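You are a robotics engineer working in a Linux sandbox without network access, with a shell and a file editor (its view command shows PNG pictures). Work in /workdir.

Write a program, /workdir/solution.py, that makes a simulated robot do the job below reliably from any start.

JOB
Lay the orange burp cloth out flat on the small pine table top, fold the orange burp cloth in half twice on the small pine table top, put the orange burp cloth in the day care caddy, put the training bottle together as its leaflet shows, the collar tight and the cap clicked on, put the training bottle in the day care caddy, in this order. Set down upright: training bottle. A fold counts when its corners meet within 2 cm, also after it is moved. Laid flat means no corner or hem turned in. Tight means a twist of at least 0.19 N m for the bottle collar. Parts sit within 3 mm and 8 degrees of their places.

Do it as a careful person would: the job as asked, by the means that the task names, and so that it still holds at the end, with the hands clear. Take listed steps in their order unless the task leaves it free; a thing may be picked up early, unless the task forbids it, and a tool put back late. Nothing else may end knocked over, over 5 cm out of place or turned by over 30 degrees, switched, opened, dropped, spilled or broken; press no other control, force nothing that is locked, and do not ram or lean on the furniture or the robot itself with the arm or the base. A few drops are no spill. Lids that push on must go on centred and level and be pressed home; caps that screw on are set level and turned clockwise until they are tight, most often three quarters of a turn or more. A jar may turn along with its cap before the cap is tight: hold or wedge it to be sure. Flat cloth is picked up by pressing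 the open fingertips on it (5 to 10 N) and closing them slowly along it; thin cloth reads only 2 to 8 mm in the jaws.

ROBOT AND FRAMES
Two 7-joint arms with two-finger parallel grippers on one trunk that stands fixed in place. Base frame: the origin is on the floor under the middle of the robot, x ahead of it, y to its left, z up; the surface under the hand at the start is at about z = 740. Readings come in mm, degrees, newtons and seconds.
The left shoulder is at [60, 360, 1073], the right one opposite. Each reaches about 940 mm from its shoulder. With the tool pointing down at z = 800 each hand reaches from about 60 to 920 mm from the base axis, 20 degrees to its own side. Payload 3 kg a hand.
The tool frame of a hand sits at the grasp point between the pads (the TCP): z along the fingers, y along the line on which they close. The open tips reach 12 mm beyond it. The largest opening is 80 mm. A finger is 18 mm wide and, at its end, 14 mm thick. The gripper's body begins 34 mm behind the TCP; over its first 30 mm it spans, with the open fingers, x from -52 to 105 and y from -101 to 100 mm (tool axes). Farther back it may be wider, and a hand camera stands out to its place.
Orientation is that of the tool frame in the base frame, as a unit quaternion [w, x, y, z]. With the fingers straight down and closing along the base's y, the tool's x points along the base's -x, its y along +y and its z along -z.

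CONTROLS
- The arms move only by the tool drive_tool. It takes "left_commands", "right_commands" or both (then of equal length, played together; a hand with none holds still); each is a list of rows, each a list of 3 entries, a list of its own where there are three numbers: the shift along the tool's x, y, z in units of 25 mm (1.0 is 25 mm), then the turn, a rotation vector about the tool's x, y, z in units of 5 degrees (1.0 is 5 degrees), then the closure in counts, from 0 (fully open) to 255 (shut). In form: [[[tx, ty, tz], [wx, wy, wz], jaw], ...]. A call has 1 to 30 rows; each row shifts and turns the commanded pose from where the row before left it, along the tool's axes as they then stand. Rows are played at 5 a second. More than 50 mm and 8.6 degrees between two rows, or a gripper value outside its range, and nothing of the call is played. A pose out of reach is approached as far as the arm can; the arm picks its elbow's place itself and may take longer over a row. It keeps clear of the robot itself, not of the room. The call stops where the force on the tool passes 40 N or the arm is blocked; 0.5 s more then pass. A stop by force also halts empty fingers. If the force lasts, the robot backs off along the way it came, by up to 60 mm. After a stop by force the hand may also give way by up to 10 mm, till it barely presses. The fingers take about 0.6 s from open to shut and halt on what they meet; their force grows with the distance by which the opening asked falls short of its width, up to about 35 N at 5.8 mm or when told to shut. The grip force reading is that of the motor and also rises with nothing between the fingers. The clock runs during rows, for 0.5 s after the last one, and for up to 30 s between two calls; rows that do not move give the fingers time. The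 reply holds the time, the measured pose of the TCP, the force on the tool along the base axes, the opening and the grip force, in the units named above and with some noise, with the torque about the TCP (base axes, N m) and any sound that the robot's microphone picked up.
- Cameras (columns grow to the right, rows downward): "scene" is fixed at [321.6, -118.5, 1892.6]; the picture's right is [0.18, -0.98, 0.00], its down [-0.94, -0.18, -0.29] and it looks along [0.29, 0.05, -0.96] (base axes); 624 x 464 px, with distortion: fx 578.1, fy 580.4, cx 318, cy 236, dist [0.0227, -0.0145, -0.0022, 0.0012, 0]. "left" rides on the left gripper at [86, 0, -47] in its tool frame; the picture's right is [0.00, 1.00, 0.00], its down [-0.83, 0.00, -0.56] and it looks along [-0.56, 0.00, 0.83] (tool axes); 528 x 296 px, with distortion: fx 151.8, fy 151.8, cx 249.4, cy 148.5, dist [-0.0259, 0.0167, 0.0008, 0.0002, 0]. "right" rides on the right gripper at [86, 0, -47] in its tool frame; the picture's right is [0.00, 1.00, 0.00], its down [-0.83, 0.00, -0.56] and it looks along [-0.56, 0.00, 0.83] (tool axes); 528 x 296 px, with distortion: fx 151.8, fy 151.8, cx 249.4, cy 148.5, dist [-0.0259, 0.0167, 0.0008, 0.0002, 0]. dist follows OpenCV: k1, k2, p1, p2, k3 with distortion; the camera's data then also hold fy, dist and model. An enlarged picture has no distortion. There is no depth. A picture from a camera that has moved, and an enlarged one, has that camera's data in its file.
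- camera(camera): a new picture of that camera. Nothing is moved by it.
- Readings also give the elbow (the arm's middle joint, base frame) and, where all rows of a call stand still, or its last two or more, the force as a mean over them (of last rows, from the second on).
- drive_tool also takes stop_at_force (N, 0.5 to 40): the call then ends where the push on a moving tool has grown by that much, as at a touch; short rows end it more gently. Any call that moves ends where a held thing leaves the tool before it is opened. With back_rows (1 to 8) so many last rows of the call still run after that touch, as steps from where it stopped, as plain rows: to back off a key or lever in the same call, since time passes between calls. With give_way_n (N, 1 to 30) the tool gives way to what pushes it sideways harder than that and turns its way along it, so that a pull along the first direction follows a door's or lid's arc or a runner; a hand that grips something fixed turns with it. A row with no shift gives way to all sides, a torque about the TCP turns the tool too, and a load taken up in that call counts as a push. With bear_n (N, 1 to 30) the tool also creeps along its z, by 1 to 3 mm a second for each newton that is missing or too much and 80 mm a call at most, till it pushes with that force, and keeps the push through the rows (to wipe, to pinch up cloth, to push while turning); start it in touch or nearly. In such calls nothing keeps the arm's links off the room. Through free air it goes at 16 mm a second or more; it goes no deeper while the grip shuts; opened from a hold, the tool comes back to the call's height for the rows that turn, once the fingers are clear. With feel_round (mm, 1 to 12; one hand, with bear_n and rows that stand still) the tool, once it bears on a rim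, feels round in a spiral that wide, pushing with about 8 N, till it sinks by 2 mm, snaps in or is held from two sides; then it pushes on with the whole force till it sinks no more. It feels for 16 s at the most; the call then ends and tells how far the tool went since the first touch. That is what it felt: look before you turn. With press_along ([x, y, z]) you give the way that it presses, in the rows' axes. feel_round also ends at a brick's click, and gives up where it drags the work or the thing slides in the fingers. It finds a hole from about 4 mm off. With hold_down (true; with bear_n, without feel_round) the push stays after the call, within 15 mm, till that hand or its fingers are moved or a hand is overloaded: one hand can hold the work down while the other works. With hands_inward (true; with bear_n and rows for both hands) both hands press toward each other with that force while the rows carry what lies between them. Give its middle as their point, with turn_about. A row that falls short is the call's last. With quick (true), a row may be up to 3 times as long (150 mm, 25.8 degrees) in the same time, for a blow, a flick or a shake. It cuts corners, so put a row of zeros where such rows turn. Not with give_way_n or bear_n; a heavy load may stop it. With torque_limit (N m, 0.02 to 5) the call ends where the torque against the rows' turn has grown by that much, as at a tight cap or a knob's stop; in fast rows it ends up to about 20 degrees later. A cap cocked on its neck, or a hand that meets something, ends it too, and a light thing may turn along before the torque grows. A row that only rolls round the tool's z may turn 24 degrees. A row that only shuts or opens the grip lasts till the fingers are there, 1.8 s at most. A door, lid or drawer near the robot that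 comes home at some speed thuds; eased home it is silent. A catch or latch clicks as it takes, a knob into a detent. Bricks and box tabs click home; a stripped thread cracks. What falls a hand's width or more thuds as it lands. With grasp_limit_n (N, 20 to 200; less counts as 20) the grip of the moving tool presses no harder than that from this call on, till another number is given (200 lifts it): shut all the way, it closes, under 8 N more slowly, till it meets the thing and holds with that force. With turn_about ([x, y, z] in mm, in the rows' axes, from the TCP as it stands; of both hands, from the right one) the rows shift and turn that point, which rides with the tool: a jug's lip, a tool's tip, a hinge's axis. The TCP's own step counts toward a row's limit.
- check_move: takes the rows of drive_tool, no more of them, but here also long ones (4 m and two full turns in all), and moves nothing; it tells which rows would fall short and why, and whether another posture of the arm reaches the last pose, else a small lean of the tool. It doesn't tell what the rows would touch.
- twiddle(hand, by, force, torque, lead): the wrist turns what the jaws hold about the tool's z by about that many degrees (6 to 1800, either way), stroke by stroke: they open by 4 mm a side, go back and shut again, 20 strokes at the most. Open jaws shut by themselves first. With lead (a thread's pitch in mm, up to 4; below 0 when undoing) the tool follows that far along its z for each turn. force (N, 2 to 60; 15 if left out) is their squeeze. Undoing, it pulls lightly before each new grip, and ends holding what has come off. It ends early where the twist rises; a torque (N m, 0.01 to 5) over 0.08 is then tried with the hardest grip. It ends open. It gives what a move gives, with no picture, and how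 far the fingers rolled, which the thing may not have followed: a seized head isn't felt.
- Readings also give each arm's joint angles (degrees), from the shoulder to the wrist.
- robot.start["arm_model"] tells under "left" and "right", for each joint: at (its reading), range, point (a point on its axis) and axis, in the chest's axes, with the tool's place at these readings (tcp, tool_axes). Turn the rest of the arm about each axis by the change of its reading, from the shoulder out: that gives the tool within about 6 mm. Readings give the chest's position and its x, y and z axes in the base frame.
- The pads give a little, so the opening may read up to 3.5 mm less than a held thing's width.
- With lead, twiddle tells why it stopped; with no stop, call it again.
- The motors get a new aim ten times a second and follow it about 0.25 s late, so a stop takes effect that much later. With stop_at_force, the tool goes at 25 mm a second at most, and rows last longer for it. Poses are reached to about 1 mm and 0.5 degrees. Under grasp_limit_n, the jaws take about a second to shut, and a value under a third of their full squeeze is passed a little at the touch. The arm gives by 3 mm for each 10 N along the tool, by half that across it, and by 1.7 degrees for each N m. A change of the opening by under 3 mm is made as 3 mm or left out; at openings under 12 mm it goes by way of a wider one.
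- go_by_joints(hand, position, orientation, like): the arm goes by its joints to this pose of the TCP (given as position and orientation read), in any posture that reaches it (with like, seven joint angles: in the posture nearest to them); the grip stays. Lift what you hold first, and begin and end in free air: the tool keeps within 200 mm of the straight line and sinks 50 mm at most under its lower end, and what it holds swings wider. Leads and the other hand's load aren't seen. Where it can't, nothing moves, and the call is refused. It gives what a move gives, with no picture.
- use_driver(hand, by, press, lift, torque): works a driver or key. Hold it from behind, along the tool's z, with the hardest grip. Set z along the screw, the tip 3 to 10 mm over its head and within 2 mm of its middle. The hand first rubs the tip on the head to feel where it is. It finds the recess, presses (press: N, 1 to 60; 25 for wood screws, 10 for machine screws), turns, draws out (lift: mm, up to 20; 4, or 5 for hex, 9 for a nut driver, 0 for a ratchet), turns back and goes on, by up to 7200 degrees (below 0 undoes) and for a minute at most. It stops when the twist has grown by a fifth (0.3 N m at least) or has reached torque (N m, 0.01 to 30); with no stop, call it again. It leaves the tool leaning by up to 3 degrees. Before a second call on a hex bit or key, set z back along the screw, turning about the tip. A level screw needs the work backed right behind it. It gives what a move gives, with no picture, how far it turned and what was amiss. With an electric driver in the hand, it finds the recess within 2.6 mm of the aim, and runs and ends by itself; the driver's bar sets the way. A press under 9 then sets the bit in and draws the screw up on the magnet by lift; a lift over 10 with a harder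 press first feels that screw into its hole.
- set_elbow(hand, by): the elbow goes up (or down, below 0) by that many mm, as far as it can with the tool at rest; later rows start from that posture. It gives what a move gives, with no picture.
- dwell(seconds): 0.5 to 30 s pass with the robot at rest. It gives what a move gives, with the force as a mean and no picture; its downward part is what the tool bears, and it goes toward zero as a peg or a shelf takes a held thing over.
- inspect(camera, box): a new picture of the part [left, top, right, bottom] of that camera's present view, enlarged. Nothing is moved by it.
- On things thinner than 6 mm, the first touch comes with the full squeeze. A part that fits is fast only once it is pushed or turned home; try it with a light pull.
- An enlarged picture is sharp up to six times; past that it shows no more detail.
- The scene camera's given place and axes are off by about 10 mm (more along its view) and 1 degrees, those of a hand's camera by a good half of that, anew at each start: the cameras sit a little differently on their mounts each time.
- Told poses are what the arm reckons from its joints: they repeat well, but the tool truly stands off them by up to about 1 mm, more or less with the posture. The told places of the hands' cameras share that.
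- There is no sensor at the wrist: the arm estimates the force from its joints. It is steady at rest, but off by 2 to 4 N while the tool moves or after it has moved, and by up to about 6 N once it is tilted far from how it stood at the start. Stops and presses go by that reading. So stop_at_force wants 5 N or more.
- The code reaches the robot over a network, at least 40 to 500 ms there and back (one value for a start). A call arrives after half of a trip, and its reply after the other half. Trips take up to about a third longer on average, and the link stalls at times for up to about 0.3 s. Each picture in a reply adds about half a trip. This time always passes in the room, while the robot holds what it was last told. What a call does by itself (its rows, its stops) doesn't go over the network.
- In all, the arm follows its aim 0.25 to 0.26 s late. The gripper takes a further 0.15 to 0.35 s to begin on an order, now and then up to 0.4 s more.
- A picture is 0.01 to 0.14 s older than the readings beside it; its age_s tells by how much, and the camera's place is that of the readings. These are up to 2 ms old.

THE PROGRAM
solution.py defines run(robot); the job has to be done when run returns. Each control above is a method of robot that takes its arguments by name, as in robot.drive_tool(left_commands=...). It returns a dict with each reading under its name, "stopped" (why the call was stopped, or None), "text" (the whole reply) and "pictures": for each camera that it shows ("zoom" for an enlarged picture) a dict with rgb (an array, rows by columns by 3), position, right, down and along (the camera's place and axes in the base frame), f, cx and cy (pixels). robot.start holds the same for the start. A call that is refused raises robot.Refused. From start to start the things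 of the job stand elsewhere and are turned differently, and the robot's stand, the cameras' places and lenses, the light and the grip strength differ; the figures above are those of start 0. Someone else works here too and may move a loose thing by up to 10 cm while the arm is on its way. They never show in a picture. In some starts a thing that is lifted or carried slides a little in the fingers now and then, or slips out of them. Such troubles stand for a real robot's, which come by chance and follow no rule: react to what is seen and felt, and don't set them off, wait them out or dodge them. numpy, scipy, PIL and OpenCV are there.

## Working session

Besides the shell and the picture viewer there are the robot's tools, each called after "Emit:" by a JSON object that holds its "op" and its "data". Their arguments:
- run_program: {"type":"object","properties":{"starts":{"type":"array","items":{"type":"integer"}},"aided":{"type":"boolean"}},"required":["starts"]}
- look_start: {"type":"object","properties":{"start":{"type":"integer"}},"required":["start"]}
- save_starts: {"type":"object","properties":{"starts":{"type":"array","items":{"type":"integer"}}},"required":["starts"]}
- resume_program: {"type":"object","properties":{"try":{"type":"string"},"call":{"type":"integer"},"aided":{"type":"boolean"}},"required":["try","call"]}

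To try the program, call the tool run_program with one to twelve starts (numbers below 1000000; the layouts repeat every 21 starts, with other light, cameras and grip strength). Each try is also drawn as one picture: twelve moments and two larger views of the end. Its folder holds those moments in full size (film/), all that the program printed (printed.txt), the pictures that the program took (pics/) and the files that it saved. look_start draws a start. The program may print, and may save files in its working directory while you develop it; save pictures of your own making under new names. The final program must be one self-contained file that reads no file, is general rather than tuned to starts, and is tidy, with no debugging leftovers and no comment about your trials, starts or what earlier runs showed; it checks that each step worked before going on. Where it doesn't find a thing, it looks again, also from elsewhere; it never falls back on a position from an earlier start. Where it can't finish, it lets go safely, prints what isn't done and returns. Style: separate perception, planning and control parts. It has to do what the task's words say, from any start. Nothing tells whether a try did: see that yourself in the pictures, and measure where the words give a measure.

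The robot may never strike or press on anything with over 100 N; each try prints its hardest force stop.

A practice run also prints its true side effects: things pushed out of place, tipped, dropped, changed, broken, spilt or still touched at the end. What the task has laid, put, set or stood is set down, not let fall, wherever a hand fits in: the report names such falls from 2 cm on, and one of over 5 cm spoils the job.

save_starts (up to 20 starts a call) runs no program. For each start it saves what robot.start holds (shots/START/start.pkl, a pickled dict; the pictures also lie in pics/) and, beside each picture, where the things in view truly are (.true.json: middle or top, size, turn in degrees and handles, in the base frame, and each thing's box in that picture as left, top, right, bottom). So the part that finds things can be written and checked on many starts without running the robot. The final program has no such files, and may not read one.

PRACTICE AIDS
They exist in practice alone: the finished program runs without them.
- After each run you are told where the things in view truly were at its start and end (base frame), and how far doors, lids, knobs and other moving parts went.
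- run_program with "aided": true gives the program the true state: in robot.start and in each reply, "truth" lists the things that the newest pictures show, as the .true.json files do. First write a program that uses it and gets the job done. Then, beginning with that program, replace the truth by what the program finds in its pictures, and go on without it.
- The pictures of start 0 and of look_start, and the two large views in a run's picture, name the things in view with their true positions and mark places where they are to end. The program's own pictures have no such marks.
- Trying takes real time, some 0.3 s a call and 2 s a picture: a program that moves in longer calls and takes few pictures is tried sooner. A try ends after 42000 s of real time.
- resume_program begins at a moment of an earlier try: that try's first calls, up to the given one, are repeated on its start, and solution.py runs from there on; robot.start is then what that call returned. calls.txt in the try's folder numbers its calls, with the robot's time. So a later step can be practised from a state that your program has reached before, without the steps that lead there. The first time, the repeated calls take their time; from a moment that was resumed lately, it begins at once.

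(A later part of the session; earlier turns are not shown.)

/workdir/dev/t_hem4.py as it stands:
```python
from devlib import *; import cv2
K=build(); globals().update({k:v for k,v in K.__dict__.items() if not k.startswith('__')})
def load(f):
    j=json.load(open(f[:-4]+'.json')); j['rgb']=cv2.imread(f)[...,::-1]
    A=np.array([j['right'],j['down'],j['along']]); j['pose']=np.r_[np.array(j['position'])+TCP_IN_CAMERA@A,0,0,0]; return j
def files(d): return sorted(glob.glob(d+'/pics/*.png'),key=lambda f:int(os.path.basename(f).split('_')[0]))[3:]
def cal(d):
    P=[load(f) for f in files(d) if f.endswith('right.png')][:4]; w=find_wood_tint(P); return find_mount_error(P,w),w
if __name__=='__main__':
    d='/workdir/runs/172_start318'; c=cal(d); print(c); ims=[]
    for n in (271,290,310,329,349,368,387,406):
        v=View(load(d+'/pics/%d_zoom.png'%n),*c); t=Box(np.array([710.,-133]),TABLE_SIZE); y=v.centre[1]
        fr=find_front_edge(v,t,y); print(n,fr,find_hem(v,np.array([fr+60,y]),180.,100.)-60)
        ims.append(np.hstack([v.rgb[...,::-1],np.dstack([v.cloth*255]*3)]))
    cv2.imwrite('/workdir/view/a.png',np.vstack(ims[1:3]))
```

Emit:
{"op": "run_program", "data": {"starts": [424,425,426,427,428,429,430,431,432,433,438,439]}}

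```text
start 424: the program ran to its end; ended at 882 s after 518 calls; force stops 0; side effects: none; picture: runs/208_start424/film.png
truly, at the start (base frame, mm): orange burp cloth middle [623.0, -40.0, 751.0], its own corners [[555.0, -160.0, 741.0], [800.0, -166.0, 746.0], [693.0, 82.0, 741.0], [446.0, 86.0, 742.0]], 61% lying open; small pine table top top [760.0, -33.0, 740.0], turned 90.0 degrees; day caddy top [620.0, -345.0, 744.0], turned -90.0 degrees; training bottle middle [842.0, 303.0, 789.0], turned -81.0 degrees; name band middle [763.0, 166.0, 749.0], turned 35.0 degrees; handle ring middle [642.0, 328.0, 757.0], turned -68.0 degrees; air vent middle [482.0, 306.0, 751.0], turned 101.0 degrees; bottle nipple middle [440.0, 165.0, 758.0], turned -83.0 degrees; bottle collar middle [658.0, 169.0, 752.0], turned 126.0 degrees; travel cap middle [746.0, 332.0, 761.0], turned -84.0 degrees; lemon bar middle [550.0, 532.0, 754.0], turned -89.0 degrees; chocolate chip blondie middle [660.0, 532.0, 754.0], turned -93.0 degrees; day care caddy middle [620.0, -345.0, 770.0], turned -90.0 degrees; small baking sheet middle [605.0, 570.0, 746.0], turned -90.0 degrees; fudge brownie middle [550.0, 608.0, 754.0], turned -87.0 degrees; raspberry bar middle [660.0, 608.0, 754.0], turned -91.0 degrees
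truly, at the end (base frame, mm): orange burp cloth middle [634.0, -342.0, 747.0], its own corners [[543.0, -286.0, 745.0], [541.0, -289.0, 745.0], [540.0, -285.0, 750.0], [535.0, -284.0, 748.0]], 27% lying open; small pine table top top [760.0, -33.0, 740.0], turned 90.0 degrees; day caddy top [620.0, -345.0, 744.0], turned -90.0 degrees; training bottle middle [496.0, -348.0, 793.0], turned -171.0 degrees; name band middle [495.0, -348.0, 758.0], turned -44.0 degrees; handle ring middle [495.0, -348.0, 839.0], turned 175.0 degrees; bottle nipple middle [496.0, -348.0, 863.0], turned 178.0 degrees; bottle collar middle [496.0, -348.0, 842.0], turned 17.0 degrees; travel cap middle [496.0, -348.0, 869.0], turned -138.0 degrees; day care caddy middle [620.0, -345.0, 770.0], turned -90.0 degrees; lemon bar middle [550.0, 532.0, 754.0], turned -89.0 degrees; fudge brownie middle [550.0, 608.0, 754.0], turned -87.0 degrees; small baking sheet middle [605.0, 570.0, 746.0], turned -90.0 degrees
The job is done.

start 425: the program ran to its end; ended at 937 s after 553 calls; force stops 0; side effects: none; picture: runs/208_start425/film.png
truly, at the start (base frame, mm): orange burp cloth middle [485.0, -97.0, 751.0], its own corners [[389.0, -194.0, 741.0], [624.0, -265.0, 746.0], [583.0, 4.0, 741.0], [345.0, 69.0, 742.0]], 61% lying open; small pine table top top [610.0, -82.0, 740.0], turned 90.0 degrees; day caddy top [470.0, -395.0, 744.0], turned -90.0 degrees; training bottle middle [489.0, 293.0, 789.0], turned 127.0 degrees; name band middle [617.0, 69.0, 749.0], turned -101.0 degrees; handle ring middle [346.0, 198.0, 757.0], turned -93.0 degrees; air vent middle [348.0, 321.0, 751.0], turned 83.0 degrees; bottle nipple middle [476.0, 174.0, 758.0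], turned 34.0 degrees; bottle collar middle [698.0, 290.0, 752.0], turned -43.0 degrees; travel cap middle [695.0, 205.0, 761.0], turned -86.0 degrees; chocolate chip blondie middle [510.0, 483.0, 754.0], turned -93.0 degrees; lemon bar middle [400.0, 483.0, 754.0], turned -89.0 degrees; small baking sheet middle [455.0, 520.0, 746.0], turned -90.0 degrees; raspberry bar middle [510.0, 558.0, 754.0], turned -91.0 degrees; day care caddy middle [470.0, -395.0, 770.0], turned -90.0 degrees; fudge brownie middle [400.0, 558.0, 754.0], turned -87.0 degrees
truly, at the end (base frame, mm): orange burp cloth middle [476.0, -396.0, 746.0], its own corners [[383.0, -333.0, 746.0], [383.0, -335.0, 745.0], [388.0, -339.0, 748.0], [385.0, -331.0, 747.0]], 28% lying open; small pine table top top [610.0, -82.0, 740.0], turned 90.0 degrees; day caddy top [470.0, -395.0, 744.0], turned -90.0 degrees; training bottle middle [346.0, -397.0, 793.0], turned 30.0 degrees; name band middle [346.0, -396.0, 758.0], turned -140.0 degrees; handle ring middle [346.0, -397.0, 839.0], turned -177.0 degrees; bottle nipple middle [347.0, -397.0, 863.0], turned -53.0 degrees; bottle collar middle [346.0, -397.0, 842.0], turned -156.0 degrees; travel cap middle [346.0, -397.0, 870.0], turned 136.0 degrees; lemon bar middle [400.0, 483.0, 754.0], turned -89.0 degrees; day care caddy middle [470.0, -395.0, 770.0], turned -90.0 degrees; chocolate chip blondie middle [510.0, 483.0, 754.0], turned -93.0 degrees; small baking sheet middle [455.0, 520.0, 746.0], turned -90.0 degrees; fudge brownie middle [400.0, 558.0, 754.0], turned -87.0 degrees; raspberry bar middle [510.0, 558.0, 754.0], turned -91.0 degrees
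truly, parts that move: brown pizza box inner wall turns from 90 (shut) to 0 (open) degrees: -0 at the start, -0 to -0 on the way, -0 at the end; brown pizza box wall top turns from 90 (shut) to 0 (open) degrees: -0 at the start, -0 to -0 on the way, -0 at the end; brown pizza box front wall turns from 90 (shut) to 0 (open) degrees: -0 at the start, -0 to -0 on the way, -0 at the end
The job is done.

start 426: the program ran to its end; ended at 1130 s after 591 calls; force stops 0; side effects: none; picture: runs/208_start426/film.png
truly, at the start (base frame, mm): orange burp cloth middle [548.0, -111.0, 751.0], its own corners [[453.0, -210.0, 741.0], [689.0, -277.0, 746.0], [645.0, -9.0, 741.0], [406.0, 54.0, 742.0]], 60% lying open; small pine table top top [710.0, -82.0, 740.0], turned 90.0 degrees; day caddy top [570.0, -395.0, 744.0], turned -90.0 degrees; training bottle middle [638.0, 298.0, 789.0], turned 152.0 degrees; name band middle [759.0, 211.0, 749.0], turned 62.0 degrees; handle ring middle [455.0, 172.0, 757.0], turned 56.0 degrees; air vent middle [477.0, 317.0, 751.0], turned 66.0 degrees; bottle nipple middle [637.0, 177.0, 758.0], turned 46.0 degrees; bottle collar middle [741.0, 377.0, 752.0], turned 99.0 degrees; travel cap middle [741.0, 84.0, 761.0], turned -97.0 degrees; day care caddy middle [570.0, -395.0, 770.0], turned -90.0 degrees; chocolate chip blondie middle [610.0, 483.0, 754.0], turned -93.0 degrees; lemon bar middle [500.0, 483.0, 754.0], turned -89.0 degrees; small baking sheet middle [555.0, 520.0, 746.0], turned -90.0 degrees; raspberry bar middle [610.0, 558.0, 754.0], turned -91.0 degrees; fudge brownie middle [500.0, 558.0, 754.0], turned -87.0 degrees
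truly, at the end (base frame, mm): orange burp cloth middle [579.0, -395.0, 747.0], its own corners [[485.0, -335.0, 745.0], [484.0, -339.0, 745.0], [489.0, -341.0, 748.0], [483.0, -334.0, 747.0]], 27% lying open; small pine table top top [710.0, -82.0, 740.0], turned 90.0 degrees; day caddy top [570.0, -395.0, 744.0], turned -90.0 degrees; training bottle middle [446.0, -397.0, 793.0], turned 49.0 degrees; name band middle [447.0, -397.0, 758.0], turned -60.0 degrees; handle ring middle [446.0, -397.0, 839.0], turned 3.0 degrees; bottle nipple middle [447.0, -397.0, 863.0], turned -43.0 degrees; bottle collar middle [446.0, -397.0, 842.0], turned -17.0 degrees; travel cap middle [446.0, -397.0, 870.0], turned -146.0 degrees; day care caddy middle [570.0, -395.0, 770.0], turned -90.0 degrees; lemon bar middle [500.0, 483.0, 754.0], turned -89.0 degrees; fudge brownie middle [500.0, 558.0, 754.0], turned -87.0 degrees; small baking sheet middle [555.0, 520.0, 746.0], turned -90.0 degrees; chocolate chip blondie middle [610.0, 483.0, 754.0], turned -93.0 degrees; raspberry bar middle [610.0, 558.0, 754.0], turned -91.0 degrees
The job is done.

start 427: the program ran to its end; ended at 1091 s after 605 calls; force stops 0; side effects: none; picture: runs/208_start427/film.png
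truly, at the start (base frame, mm): orange burp cloth middle [543.0, -96.0, 751.0], its own corners [[462.0, -207.0, 741.0], [704.0, -242.0, 746.0], [626.0, 17.0, 741.0], [382.0, 50.0, 742.0]], 60% lying open; small pine table top top [710.0, -82.0, 740.0], turned 90.0 degrees; day caddy top [570.0, -395.0, 744.0], turned -90.0 degrees; training bottle middle [619.0, 233.0, 789.0], turned -97.0 degrees; name band middle [771.0, 39.0, 749.0], turned 101.0 degrees; handle ring middle [464.0, 280.0, 757.0], turned 34.0 degrees; air vent middle [587.0, 312.0, 751.0], turned -27.0 degrees; bottle nipple middle [442.0, 156.0, 758.0], turned -13.0 degrees; bottle collar middle [780.0, 288.0, 752.0], turned -25.0 degrees; travel cap middle [682.0, 316.0, 761.0], turned 10.0 degrees; lemon bar middle [500.0, 483.0, 754.0], turned -89.0 degrees; chocolate chip blondie middle [610.0, 483.0, 754.0], turned -93.0 degrees; small baking sheet middle [555.0, 520.0, 746.0], turned -90.0 degrees; fudge brownie middle [500.0, 558.0, 754.0], turned -87.0 degrees; raspberry bar middle [610.0, 558.0, 754.0], turned -91.0 degrees; day care caddy middle [570.0, -395.0, 770.0], turned -90.0 degrees
truly, at the end (base frame, mm): orange burp cloth middle [580.0, -397.0, 747.0], its own corners [[492.0, -337.0, 745.0], [492.0, -339.0, 745.0], [490.0, -333.0, 749.0], [483.0, -332.0, 748.0]], 28% lying open; small pine table top top [710.0, -82.0, 740.0], turned 90.0 degrees; day caddy top [570.0, -395.0, 744.0], turned -90.0 degrees; training bottle middle [445.0, -398.0, 793.0], turned -27.0 degrees; name band middle [445.0, -397.0, 758.0], turned 128.0 degrees; handle ring middle [445.0, -397.0, 839.0], turned 178.0 degrees; bottle nipple middle [445.0, -397.0, 863.0], turned 68.0 degrees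; bottle collar middle [445.0, -398.0, 842.0], turned 112.0 degrees; travel cap middle [445.0, -398.0, 869.0], turned -100.0 degrees; day care caddy middle [570.0, -395.0, 770.0], turned -90.0 degrees; lemon bar middle [500.0, 483.0, 754.0], turned -89.0 degrees; fudge brownie middle [500.0, 558.0, 754.0], turned -87.0 degrees; small baking sheet middle [555.0, 520.0, 746.0], turned -90.0 degrees; chocolate chip blondie middle [610.0, 483.0, 754.0], turned -93.0 degrees; raspberry bar middle [610.0, 558.0, 754.0], turned -91.0 degrees
The job is done.

start 428: the program ran to its end; ended at 1053 s after 588 calls; force stops 0; side effects: none; picture: runs/208_start428/film.png
truly, at the start (base frame, mm): orange burp cloth middle [720.0, -158.0, 751.0], its own corners [[638.0, -267.0, 741.0], [879.0, -307.0, 746.0], [805.0, -46.0, 741.0], [561.0, -9.0, 742.0]], 60% lying open; small pine table top top [810.0, -132.0, 740.0], turned 90.0 degrees; day caddy top [670.0, -445.0, 744.0], turned -90.0 degrees; training bottle middle [792.0, 252.0, 789.0], turned -177.0 degrees; name band middle [716.0, 109.0, 749.0], turned 138.0 degrees; handle ring middle [508.0, 159.0, 757.0], turned -93.0 degrees; air vent middle [553.0, 281.0, 751.0], turned 30.0 degrees; bottle nipple middle [613.0, 128.0, 758.0], turned 6.0 degrees; bottle collar middle [646.0, 211.0, 752.0], turned -45.0 degrees; travel cap middle [815.0, 132.0, 761.0], turned 134.0 degrees; lemon bar middle [600.0, 433.0, 754.0], turned -89.0 degrees; chocolate chip blondie middle [710.0, 433.0, 754.0], turned -93.0 degrees; small baking sheet middle [655.0, 470.0, 746.0], turned -90.0 degrees; fudge brownie middle [600.0, 508.0, 754.0], turned -87.0 degrees; raspberry bar middle [710.0, 508.0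, 754.0], turned -91.0 degrees
truly, at the end (base frame, mm): orange burp cloth middle [680.0, -442.0, 747.0], its own corners [[589.0, -384.0, 745.0], [588.0, -385.0, 745.0], [590.0, -383.0, 748.0], [585.0, -380.0, 747.0]], 27% lying open; small pine table top top [810.0, -132.0, 740.0], turned 90.0 degrees; day caddy top [670.0, -445.0, 744.0], turned -90.0 degrees; training bottle middle [545.0, -447.0, 793.0], turned 98.0 degrees; name band middle [545.0, -447.0, 758.0], turned -6.0 degrees; handle ring middle [545.0, -447.0, 839.0], turned 180.0 degrees; bottle nipple middle [545.0, -447.0, 863.0], turned -62.0 degrees; bottle collar middle [545.0, -447.0, 842.0], turned -153.0 degrees; travel cap middle [545.0, -447.0, 869.0], turned 87.0 degrees; day care caddy middle [670.0, -445.0, 770.0], turned -90.0 degrees; lemon bar middle [600.0, 433.0, 754.0], turned -89.0 degrees; fudge brownie middle [600.0, 508.0, 754.0], turned -87.0 degrees; small baking sheet middle [655.0, 470.0, 746.0], turned -90.0 degrees
The job is done.

start 429: the program ran to its end; ended at 903 s after 550 calls; force stops 0; side effects: none; picture: runs/208_start429/film.png
truly, at the start (base frame, mm): orange burp cloth middle [661.0, -59.0, 751.0], its own corners [[574.0, -165.0, 741.0], [816.0, -211.0, 746.0], [749.0, 51.0, 741.0], [506.0, 94.0, 742.0]], 60% lying open; small pine table top top [760.0, -32.0, 740.0], turned 90.0 degrees; day caddy top [620.0, -345.0, 744.0], turned -90.0 degrees; training bottle middle [651.0, 219.0, 789.0], turned -147.0 degrees; name band middle [780.0, 233.0, 749.0], turned 75.0 degrees; handle ring middle [484.0, 297.0, 757.0], turned 98.0 degrees; air vent middle [543.0, 184.0, 751.0], turned 139.0 degrees; bottle nipple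 middle [569.0, 342.0, 758.0], turned -83.0 degrees; bottle collar middle [666.0, 343.0, 752.0], turned -113.0 degrees; travel cap middle [861.0, 368.0, 761.0], turned 97.0 degrees; day care caddy middle [620.0, -345.0, 770.0], turned -90.0 degrees; bottle leaflet middle [953.0, -88.0, 873.0], turned -101.0 degrees; lemon bar middle [550.0, 533.0, 754.0], turned -89.0 degrees; chocolate chip blondie middle [660.0, 533.0, 754.0], turned -93.0 degrees
truly, at the end (base frame, mm): orange burp cloth middle [630.0, -345.0, 747.0], its own corners [[535.0, -287.0, 745.0], [535.0, -289.0, 745.0], [538.0, -294.0, 748.0], [535.0, -283.0, 748.0]], 27% lying open; small pine table top top [760.0, -32.0, 740.0], turned 90.0 degrees; day caddy top [620.0, -345.0, 744.0], turned -90.0 degrees; training bottle middle [496.0, -347.0, 793.0], turned 90.0 degrees; name band middle [496.0, -348.0, 758.0], turned -49.0 degrees; handle ring middle [496.0, -348.0, 839.0], turned -6.0 degrees; air vent middle [496.0, -348.0, 843.0], turned 3.0 degrees; bottle collar middle [496.0, -347.0, 842.0], turned 92.0 degrees; travel cap middle [496.0, -347.0, 869.0], turned -68.0 degrees; day care caddy middle [620.0, -345.0, 770.0], turned -90.0 degrees; lemon bar middle [550.0, 533.0, 754.0], turned -89.0 degrees; fudge brownie middle [550.0, 608.0, 754.0], turned -87.0 degrees; small baking sheet middle [605.0, 570.0, 746.0], turned -90.0 degrees
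The job is done.

start 430: the program ran to its end; ended at 1132 s after 616 calls; force stops 0; side effects: none; picture: runs/208_start430/film.png
truly, at the start (base frame, mm): orange burp cloth middle [418.0, -59.0, 751.0], its own corners [[327.0, -161.0, 741.0], [565.0, -220.0, 746.0], [512.0, 46.0, 741.0], [271.0, 100.0, 742.0]], 60% lying open; small pine table top top [610.0, -82.0, 740.0], turned 90.0 degrees; day caddy top [470.0, -395.0, 744.0], turned -90.0 degrees; training bottle middle [430.0, 147.0, 789.0], turned 98.0 degrees; name band middle [563.0, 224.0, 749.0], turned 32.0 degrees; handle ring middle [330.0, 217.0, 757.0], turned 99.0 degrees; air vent middle [554.0, 313.0, 751.0], turned 22.0 degrees; bottle nipple middle [655.0, 74.0, 758.0], turned 28.0 degrees; bottle collar middle [427.0, 264.0, 752.0], turned -31.0 degrees; travel cap middle [800.0, 190.0, 761.0], turned 80.0 degrees; day care caddy middle [470.0, -395.0, 770.0], turned -90.0 degrees; bottle leaflet middle [827.0, -102.0, 873.0], turned -87.0 degrees; chocolate chip blondie middle [510.0, 483.0, 754.0], turned -93.0 degrees; lemon bar middle [400.0, 483.0, 754.0], turned -89.0 degrees; small baking sheet middle [455.0, 520.0, 746.0], turned -90.0 degrees; raspberry bar middle [510.0, 558.0, 754.0], turned -91.0 degrees
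truly, at the end (base frame, mm): orange burp cloth middle [482.0, -398.0, 746.0], its own corners [[389.0, -333.0, 746.0], [391.0, -335.0, 745.0], [396.0, -338.0, 748.0], [393.0, -331.0, 746.0]], 26% lying open; small pine table top top [610.0, -82.0, 740.0], turned 90.0 degrees; day caddy top [470.0, -395.0, 744.0], turned -90.0 degrees; training bottle middle [346.0, -398.0, 793.0], turned 8.0 degrees; name band middle [347.0, -398.0, 758.0], turned -41.0 degrees; handle ring middle [346.0, -398.0, 839.0], turned 4.0 degrees; bottle nipple middle [347.0, -399.0, 863.0], turned -51.0 degrees; bottle collar middle [346.0, -398.0, 842.0], turned -138.0 degrees; travel cap middle [346.0, -398.0, 870.0], turned 43.0 degrees; lemon bar middle [400.0, 483.0, 754.0], turned -89.0 degrees; day care caddy middle [470.0, -395.0, 770.0], turned -90.0 degrees; chocolate chip blondie middle [510.0, 483.0, 754.0], turned -93.0 degrees; small baking sheet middle [455.0, 520.0, 746.0], turned -90.0 degrees; fudge brownie middle [400.0, 558.0, 754.0], turned -87.0 degrees; raspberry bar middle [510.0, 558.0, 754.0], turned -91.0 degrees; bottle leaflet middle [827.0, -102.0, 873.0], turned -87.0 degrees
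truly, parts that move: brown pizza box inner wall turns from 90 (shut) to 0 (open) degrees: -0 at the start, -0 to -0 on the way, -0 at the end; brown pizza box wall top turns from 90 (shut) to 0 (open) degrees: -0 at the start, -0 to -0 on the way, -0 at the end; brown pizza box front wall turns from 90 (shut) to 0 (open) degrees: -0 at the start, -0 to -0 on the way, -0 at the end
The job is done.

start 431: the program ran to its end; ended at 423 s after 276 calls; force stops 0; side effects: none; picture: runs/208_start431/film.png
truly, at the start (base frame, mm): orange burp cloth middle [462.0, -102.0, 751.0], its own corners [[378.0, -211.0, 741.0], [620.0, -252.0, 746.0], [548.0, 9.0, 741.0], [304.0, 48.0, 742.0]], 61% lying open; small pine table top top [610.0, -82.0, 740.0], turned 90.0 degrees; day caddy top [470.0, -395.0, 744.0], turned -90.0 degrees; training bottle middle [324.0, 375.0, 789.0], turned -84.0 degrees; name band middle [615.0, 84.0, 749.0], turned -51.0 degrees; handle ring middle [320.0, 225.0, 757.0], turned 69.0 degrees; air vent middle [414.0, 267.0, 751.0], turned 94.0 degrees; bottle nipple middle [486.0, 169.0, 758.0], turned -80.0 degrees; bottle collar middle [490.0, 271.0, 752.0], turned 68.0 degrees; travel cap middle [630.0, 255.0, 761.0], turned -151.0 degrees; day care caddy middle [470.0, -395.0, 770.0], turned -90.0 degrees; chocolate chip blondie middle [510.0, 483.0, 754.0], turned -93.0 degrees; bottle leaflet middle [813.0, -128.0, 873.0], turned -88.0 degrees; lemon bar middle [400.0, 483.0, 754.0], turned -89.0 degrees; small baking sheet middle [455.0, 520.0, 746.0], turned -90.0 degrees; raspberry bar middle [510.0, 558.0, 754.0], turned -91.0 degrees
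truly, at the end (base frame, mm): orange burp cloth middle [479.0, -390.0, 750.0], its own corners [[375.0, -329.0, 745.0], [373.0, -333.0, 745.0], [566.0, -334.0, 754.0], [368.0, -333.0, 752.0]], 27% lying open; small pine table top top [610.0, -82.0, 740.0], turned 90.0 degrees; day caddy top [470.0, -395.0, 744.0], turned -90.0 degrees; training bottle middle [324.0, 375.0, 789.0], turned -84.0 degrees; name band middle [737.0, 241.0, 749.0], turned -146.0 degrees; handle ring middle [320.0, 225.0, 757.0], turned 69.0 degrees; air vent middle [414.0, 267.0, 751.0], turned 94.0 degrees; bottle nipple middle [486.0, 169.0, 758.0], turned -80.0 degrees; bottle collar middle [490.0, 271.0, 752.0], turned 68.0 degrees; travel cap middle [630.0, 255.0, 761.0], turned -151.0 degrees; day care caddy middle [470.0, -395.0, 770.0], turned -90.0 degrees; lemon bar middle [400.0, 483.0, 754.0], turned -89.0 degrees; chocolate chip blondie middle [510.0, 483.0, 754.0], turned -93.0 degrees; small baking sheet middle [455.0, 520.0, 746.0], turned -90.0 degrees; fudge brownie middle [400.0, 558.0, 754.0], turned -87.0 degrees; raspberry bar middle [510.0, 558.0, 754.0], turned -91.0 degrees
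truly, parts that move: brown pizza box inner wall turns from 90 (shut) to 0 (open) degrees: -0 at the start, -0 to -0 on the way, -0 at the end
Stopped: the corners of the fold do not meet.
Not done: put the cloth in the caddy; put the bottle together; put the bottle in the caddy.

start 432: the program ran to its end; ended at 895 s after 566 calls; force stops 0; side effects: none; picture: runs/208_start432/film.png
truly, at the start (base frame, mm): orange burp cloth middle [585.0, -121.0, 751.0], its own corners [[493.0, -223.0, 741.0], [730.0, -283.0, 746.0], [679.0, -16.0, 741.0], [439.0, 41.0, 742.0]], 61% lying open; small pine table top top [710.0, -133.0, 740.0], turned 90.0 degrees; day caddy top [570.0, -445.0, 744.0], turned -90.0 degrees; training bottle middle [559.0, 125.0, 789.0], turned -122.0 degrees; name band middle [786.0, 64.0, 749.0], turned -173.0 degrees; handle ring middle [436.0, 135.0, 757.0], turned 164.0 degrees; air vent middle [631.0, 282.0, 751.0], turned -68.0 degrees; bottle nipple middle [504.0, 237.0, 758.0], turned 50.0 degrees; bottle collar middle [869.0, 212.0, 752.0], turned -157.0 degrees; travel cap middle [679.0, 85.0, 761.0], turned 44.0 degrees; day care caddy middle [570.0, -445.0, 770.0], turned -90.0 degrees; lemon bar middle [500.0, 432.0, 754.0], turned -89.0 degrees; chocolate chip blondie middle [610.0, 432.0, 754.0], turned -93.0 degrees
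truly, at the end (base frame, mm): orange burp cloth middle [580.0, -446.0, 746.0], its own corners [[485.0, -390.0, 745.0], [484.0, -391.0, 745.0], [489.0, -393.0, 748.0], [484.0, -387.0, 747.0]], 26% lying open; small pine table top top [710.0, -133.0, 740.0], turned 90.0 degrees; day caddy top [570.0, -445.0, 744.0], turned -90.0 degrees; training bottle middle [445.0, -446.0, 793.0], turned 132.0 degrees; name band middle [445.0, -446.0, 758.0], turned 39.0 degrees; handle ring middle [445.0, -446.0, 839.0], turned -2.0 degrees; bottle collar middle [445.0, -446.0, 842.0], turned 36.0 degrees; travel cap middle [445.0, -446.0, 869.0], turned -9.0 degrees; lemon bar middle [500.0, 432.0, 754.0], turned -89.0 degrees; day care caddy middle [570.0, -445.0, 770.0], turned -90.0 degrees; fudge brownie middle [500.0, 507.0, 754.0], turned -87.0 degrees; small baking sheet middle [555.0, 470.0, 746.0], turned -90.0 degrees; chocolate chip blondie middle [610.0, 432.0, 754.0], turned -93.0 degrees; raspberry bar middle [610.0, 507.0, 754.0], turned -91.0 degrees
The job is done.

start 433: the program ran to its end; ended at 939 s after 577 calls; force stops 0; side effects: none; picture: runs/208_start433/film.png
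truly, at the start (base frame, mm): orange burp cloth middle [556.0, -43.0, 751.0], its own corners [[452.0, -134.0, 744.0], [684.0, -219.0, 746.0], [660.0, 51.0, 741.0], [428.0, 133.0, 742.0]], 60% lying open; small pine table top top [710.0, -32.0, 740.0], turned 90.0 degrees; day caddy top [570.0, -345.0, 744.0], turned -90.0 degrees; training bottle middle [569.0, 264.0, 789.0], turned -131.0 degrees; name band middle [652.0, 155.0, 749.0], turned -127.0 degrees; handle ring middle [458.0, 305.0, 757.0], turned -78.0 degrees; air vent middle [766.0, 267.0, 751.0], turned -74.0 degrees; bottle nipple middle [493.0, 175.0, 758.0], turned -95.0 degrees; bottle collar middle [600.0, 369.0, 752.0], turned 12.0 degrees; travel cap middle [763.0, 345.0, 761.0], turned -23.0 degrees; day care caddy middle [570.0, -345.0, 770.0], turned -90.0 degrees; lemon bar middle [500.0, 533.0, 754.0], turned -89.0 degrees; chocolate chip blondie middle [610.0, 533.0, 754.0], turned -93.0 degrees; small baking sheet middle [555.0, 570.0, 746.0], turned -90.0 degrees; fudge brownie middle [500.0, 608.0, 754.0], turned -87.0 degrees; raspberry bar middle [610.0, 608.0, 754.0], turned -91.0 degrees
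truly, at the end (base frame, mm): orange burp cloth middle [578.0, -347.0, 747.0], its own corners [[489.0, -288.0, 746.0], [487.0, -289.0, 745.0], [489.0, -287.0, 748.0], [484.0, -283.0, 747.0]], 27% lying open; small pine table top top [710.0, -32.0, 740.0], turned 90.0 degrees; day caddy top [570.0, -345.0, 744.0], turned -90.0 degrees; training bottle middle [445.0, -347.0, 793.0], turned 118.0 degrees; name band middle [445.0, -347.0, 758.0], turned 20.0 degrees; handle ring middle [445.0, -347.0, 839.0], turned 176.0 degrees; bottle nipple middle [445.0, -347.0, 863.0], turned 156.0 degrees; bottle collar middle [445.0, -347.0, 842.0], turned 106.0 degrees; travel cap middle [445.0, -347.0, 870.0], turned -81.0 degrees; day care caddy middle [570.0, -345.0, 770.0], turned -90.0 degrees; lemon bar middle [500.0, 533.0, 754.0], turned -89.0 degrees; fudge brownie middle [500.0, 608.0, 754.0], turned -87.0 degrees; chocolate chip blondie middle [610.0, 533.0, 754.0], turned -93.0 degrees; small baking sheet middle [555.0, 570.0, 746.0], turned -90.0 degrees
The job is done.

start 438: the program ran to its end; ended at 879 s after 611 calls; force stops 1, the hardest at 62 N; side effects: none; picture: runs/208_start438/film.png
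truly, at the start (base frame, mm): orange burp cloth middle [413.0, -73.0, 751.0], its own corners [[318.0, -172.0, 741.0], [556.0, -235.0, 745.0], [509.0, 31.0, 741.0], [269.0, 91.0, 742.0]], 60% lying open; small pine table top top [610.0, -83.0, 740.0], turned 90.0 degrees; day caddy top [470.0, -395.0, 744.0], turned -90.0 degrees; training bottle middle [541.0, 211.0, 789.0], turned -7.0 degrees; name band middle [765.0, 264.0, 749.0], turned -86.0 degrees; handle ring middle [308.0, 289.0, 757.0], turned 73.0 degrees; air vent middle [415.0, 146.0, 751.0], turned 150.0 degrees; bottle nipple middle [642.0, 163.0, 758.0], turned -101.0 degrees; bottle collar middle [315.0, 158.0, 752.0], turned -32.0 degrees; travel cap middle [793.0, 166.0, 761.0], turned 102.0 degrees; bottle leaflet middle [794.0, -157.0, 873.0], turned -96.0 degrees; day care caddy middle [470.0, -395.0, 770.0], turned -90.0 degrees; chocolate chip blondie middle [510.0, 483.0, 754.0], turned -93.0 degrees
truly, at the end (base frame, mm): orange burp cloth middle [478.0, -393.0, 747.0], its own corners [[389.0, -333.0, 745.0], [388.0, -336.0, 745.0], [386.0, -335.0, 748.0], [380.0, -332.0, 746.0]], 28% lying open; small pine table top top [610.0, -83.0, 740.0], turned 90.0 degrees; day caddy top [470.0, -395.0, 744.0], turned -90.0 degrees; training bottle middle [345.0, -397.0, 793.0], turned -101.0 degrees; name band middle [346.0, -398.0, 758.0], turned -179.0 degrees; handle ring middle [345.0, -397.0, 839.0], turned 2.0 degrees; air vent middle [345.0, -397.0, 843.0], turned 63.0 degrees; bottle collar middle [345.0, -397.0, 842.0], turned 58.0 degrees; travel cap middle [345.0, -397.0, 869.0], turned 63.0 degrees; lemon bar middle [400.0, 483.0, 754.0], turned -89.0 degrees; day care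 caddy middle [470.0, -395.0, 770.0], turned -90.0 degrees; chocolate chip blondie middle [510.0, 483.0, 754.0], turned -93.0 degrees; small baking sheet middle [455.0, 520.0, 746.0], turned -90.0 degrees; fudge brownie middle [400.0, 558.0, 754.0], turned -87.0 degrees; bottle leaflet middle [794.0, -157.0, 873.0], turned -96.0 degrees; raspberry bar middle [510.0, 558.0, 754.0], turned -91.0 degrees
truly, parts that move: brown pizza box inner wall turns from 90 (shut) to 0 (open) degrees: -0 at the start, -0 to -0 on the way, -0 at the end
The job is done.

start 439: the program ran to its end; ended at 1079 s after 573 calls; force stops 0; side effects: none; picture: runs/208_start439/film.png
truly, at the start (base frame, mm): orange burp cloth middle [588.0, -46.0, 751.0], its own corners [[495.0, -147.0, 741.0], [732.0, -209.0, 746.0], [683.0, 58.0, 741.0], [444.0, 118.0, 743.0]], 60% lying open; small pine table top top [710.0, -82.0, 740.0], turned 90.0 degrees; day caddy top [570.0, -395.0, 744.0], turned -90.0 degrees; training bottle middle [528.0, 190.0, 789.0], turned -166.0 degrees; name band middle [654.0, 95.0, 749.0], turned 82.0 degrees; handle ring middle [398.0, 199.0, 757.0], turned -121.0 degrees; air vent middle [493.0, 342.0, 751.0], turned -48.0 degrees; bottle nipple middle [623.0, 209.0, 758.0], turned -128.0 degrees; bottle collar middle [608.0, 298.0, 752.0], turned 83.0 degrees; travel cap middle [765.0, 359.0, 761.0], turned 167.0 degrees; day care caddy middle [570.0, -395.0, 770.0], turned -90.0 degrees; chocolate chip blondie middle [610.0, 483.0, 754.0], turned -93.0 degrees; lemon bar middle [500.0, 483.0, 754.0], turned -89.0 degrees; small baking sheet middle [555.0, 520.0, 746.0], turned -90.0 degrees; bottle leaflet middle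 [945.0, -6.0, 873.0], turned -90.0 degrees
truly, at the end (base frame, mm): orange burp cloth middle [582.0, -399.0, 746.0], its own corners [[488.0, -338.0, 745.0], [487.0, -339.0, 745.0], [494.0, -341.0, 749.0], [490.0, -336.0, 750.0]], 26% lying open; small pine table top top [710.0, -82.0, 740.0], turned 90.0 degrees; day caddy top [570.0, -395.0, 744.0], turned -90.0 degrees; training bottle middle [446.0, -397.0, 793.0], turned 92.0 degrees; name band middle [447.0, -397.0, 758.0], turned -9.0 degrees; handle ring middle [447.0, -397.0, 839.0], turned 176.0 degrees; bottle nipple middle [446.0, -397.0, 863.0], turned 128.0 degrees; bottle collar middle [446.0, -397.0, 842.0], turned -90.0 degrees; travel cap middle [446.0, -397.0, 869.0], turned 108.0 degrees; day care caddy middle [570.0, -395.0, 770.0], turned -90.0 degrees; lemon bar middle [500.0, 483.0, 754.0], turned -89.0 degrees; fudge brownie middle [500.0, 558.0, 754.0], turned -87.0 degrees; small baking sheet middle [555.0, 520.0, 746.0], turned -90.0 degrees; chocolate chip blondie middle [610.0, 483.0, 754.0], turned -93.0 degrees; raspberry bar middle [610.0, 558.0, 754.0], turned -91.0 degrees
truly, parts that move: brown pizza box inner wall turns from 90 (shut) to 0 (open) degrees: -0 at the start, -0 to -0 on the way, -0 at the end
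The job is done.
```

```bash
cd /workdir && cmp solution.py data/solution_run208.py && echo same && wc -l solution.py && ls -d */ && ls -d */208* 2>/dev/null; find . -maxdepth 3 -name "208_start431" -o -maxdepth 3 -name "208_start438"
```

```text
same
2192 solution.py
data/
dev/
pics/
runs/
shots/
src/
start0/
view/
runs/208_start424
runs/208_start425
runs/208_start426
runs/208_start427
runs/208_start428
runs/208_start429
runs/208_start430
runs/208_start431
runs/208_start432
runs/208_start433
runs/208_start438
runs/208_start439
./runs/208_start438
./runs/208_start431
```

```bash
cd /workdir && ls runs/208_start431 runs/208_start431/film && cat runs/208_start431/printed.txt | head -60 && ls runs/208_start431/pics | grep png | tr '\n' ' ' && wc -l runs/208_start431/calls.txt runs/208_start438/calls.txt; cat runs/208_start438/printed.txt | head -40; cat dev/t_dur.py; cat dev/foldpics.py
```

```text
runs/208_start431:
calls.txt
film
film.png
pics
printed.txt
solution.py

runs/208_start431/film:
00_0s.png
01_24s.png
02_51s.png
03_69s.png
04_93s.png
05_119s.png
06_153s.png
07_194s.png
08_242s.png
09_286s.png
10_353s.png
11_423s.png
Stopped: the corners of the fold do not meet.
Not done: put the cloth in the caddy; put the bottle together; put the bottle in the caddy.
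000_left.png 000_right.png 000_scene.png 003_left.png 004_right.png 007_left.png 008_right.png 010_left.png 011_right.png 014_left.png 015_right.png 019_right.png 026_right.png 033_zoom.png 037_zoom.png 042_zoom.png 056_zoom.png 066_right.png 067_zoom.png 076_left.png 094_zoom.png 104_left.png 105_right.png 122_zoom.png 131_left.png 132_right.png 142_left.png 143_right.png 162_zoom.png 167_right.png 183_zoom.png 188_zoom.png 191_right.png 203_zoom.png 207_zoom.png 211_right.png 224_zoom.png 228_zoom.png 241_zoom.png 252_zoom.png 257_right.png 263_right.png 281_zoom.png 284_zoom.png 310_zoom.png   276 runs/208_start431/calls.txt
  611 runs/208_start438/calls.txt
  887 total
The job is done.
import sys
L=[l.split() for l in open('/workdir/runs/%s/calls.txt'%sys.argv[1])]
a,b=int(sys.argv[2]),int(sys.argv[3]); o=''
for p,l in zip(L,L[1:]):
    if a<=int(l[0])<=b: o+=('\n[%s %s] '%(l[0],l[3][:4]) if l[3] in('inspect','camera') else '%.1f%s '%(float(l[1])-float(p[1]),'' if l[3]=='drive_tool' else l[3][0]))+' '.join(l[4:])
print(o)
from t_hem4 import *
from PIL import Image,ImageDraw
def tcp(f):
    j=json.load(open(f[:-4]+'.json')); A=np.array([j['right'],j['down'],j['along']]); return np.array(j['position'])+TCP_IN_CAMERA@A
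def stages(d):
    F=files(d); i=[k for k,f in enumerate(F) if f.endswith('zoom.png') and abs(tcp(f)[2]-835)<22 and tcp(f)[1]<60 and abs(json.load(open(f[:-4]+'.json'))['right'][0])>0.95][0]
    return F,i
if __name__=='__main__':
    F,i=stages('/workdir/runs/'+sys.argv[1]); sel=F[i+int(sys.argv[2]):i+int(sys.argv[3])]
    W=Image.new('RGB',(1600,225*((len(sel)+3)//4)))
    for k,f in enumerate(sel):
        im=Image.open(f).resize((398,223)); ImageDraw.Draw(im).text((3,3),os.path.basename(f),fill=(0,0,255)); W.paste(im,(k%4*400,k//4*225))
    W.save('/workdir/view/a.png')
```

```bash
cd /workdir && wc -l src/*.py && head -c 1500 runs/208_start438/calls.txt
```

```text
   120 src/10_base.py
   106 src/20_control.py
   233 src/30_vision.py
   361 src/40_things.py
   460 src/50_planning.py
   195 src/60_station.py
   261 src/70_cloth.py
   425 src/80_bottle.py
    31 src/90_run.py
  2192 total
1 1.3 s drive_tool
2 2.6 s drive_tool
3 2.7 s camera
4 2.8 s camera
5 5.5 s drive_tool
6 5.6 s camera
7 5.7 s camera
8 8.5 s drive_tool
9 8.5 s camera
10 8.6 s camera
11 11.4 s drive_tool
12 11.4 s camera
13 11.5 s camera
14 17.6 s drive_tool
15 20.7 s drive_tool
16 20.8 s camera
17 22.1 s go_by_joints
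18 22.9 s drive_tool
19 24.1 s go_by_joints
20 26.2 s drive_tool
21 27.0 s drive_tool
22 27.0 s camera
23 30.6 s drive_tool
24 31.4 s drive_tool
25 32.1 s drive_tool
26 34.6 s drive_tool
27 36.1 s drive_tool
28 36.2 s inspect
29 37.8 s drive_tool
30 38.5 s drive_tool
31 38.6 s inspect
32 42.4 s drive_tool
33 43.6 s drive_tool
34 44.3 s drive_tool
35 44.4 s inspect
36 45.8 s drive_tool
37 47.3 s drive_tool
38 49.5 s drive_tool
39 50.4 s drive_tool
40 52.1 s drive_tool
41 52.8 s drive_tool
42 54.6 s drive_tool
43 55.8 s drive_tool
44 56.7 s drive_tool
45 58.1 s drive_tool
46 58.1 s inspect
47 59.7 s drive_tool
48 60.7 s drive_tool
49 60.7 s inspect
50 62.1 s drive_tool
51 63.5 s drive_tool
52 66.2 s drive_tool
53 67.3 s drive_tool
54 69.0 s drive_tool
55 70.6 s drive_tool
56 71.4 s drive_tool
57 73.1 s drive_tool
58 74.3 s drive_tool
59 75.2 s drive_tool
60 76.6 s drive_tool
61 76.6 s inspect
62 79.2 s drive_tool
63 80.0 s drive_tool
64 80.1 s inspect
65 81.5 s drive_tool
66 82.7 s drive_tool
67 83.4 s drive_tool
68 84.4 s drive_tool
69 85.9 s drive_tool
70 86.6 s drive_tool
71 86.7 s inspect
72 87.9 s drive_tool
73 91.5 s drive_tool
74 92.8 s drive_tool
75 94.9 s go_by_joints
76
```

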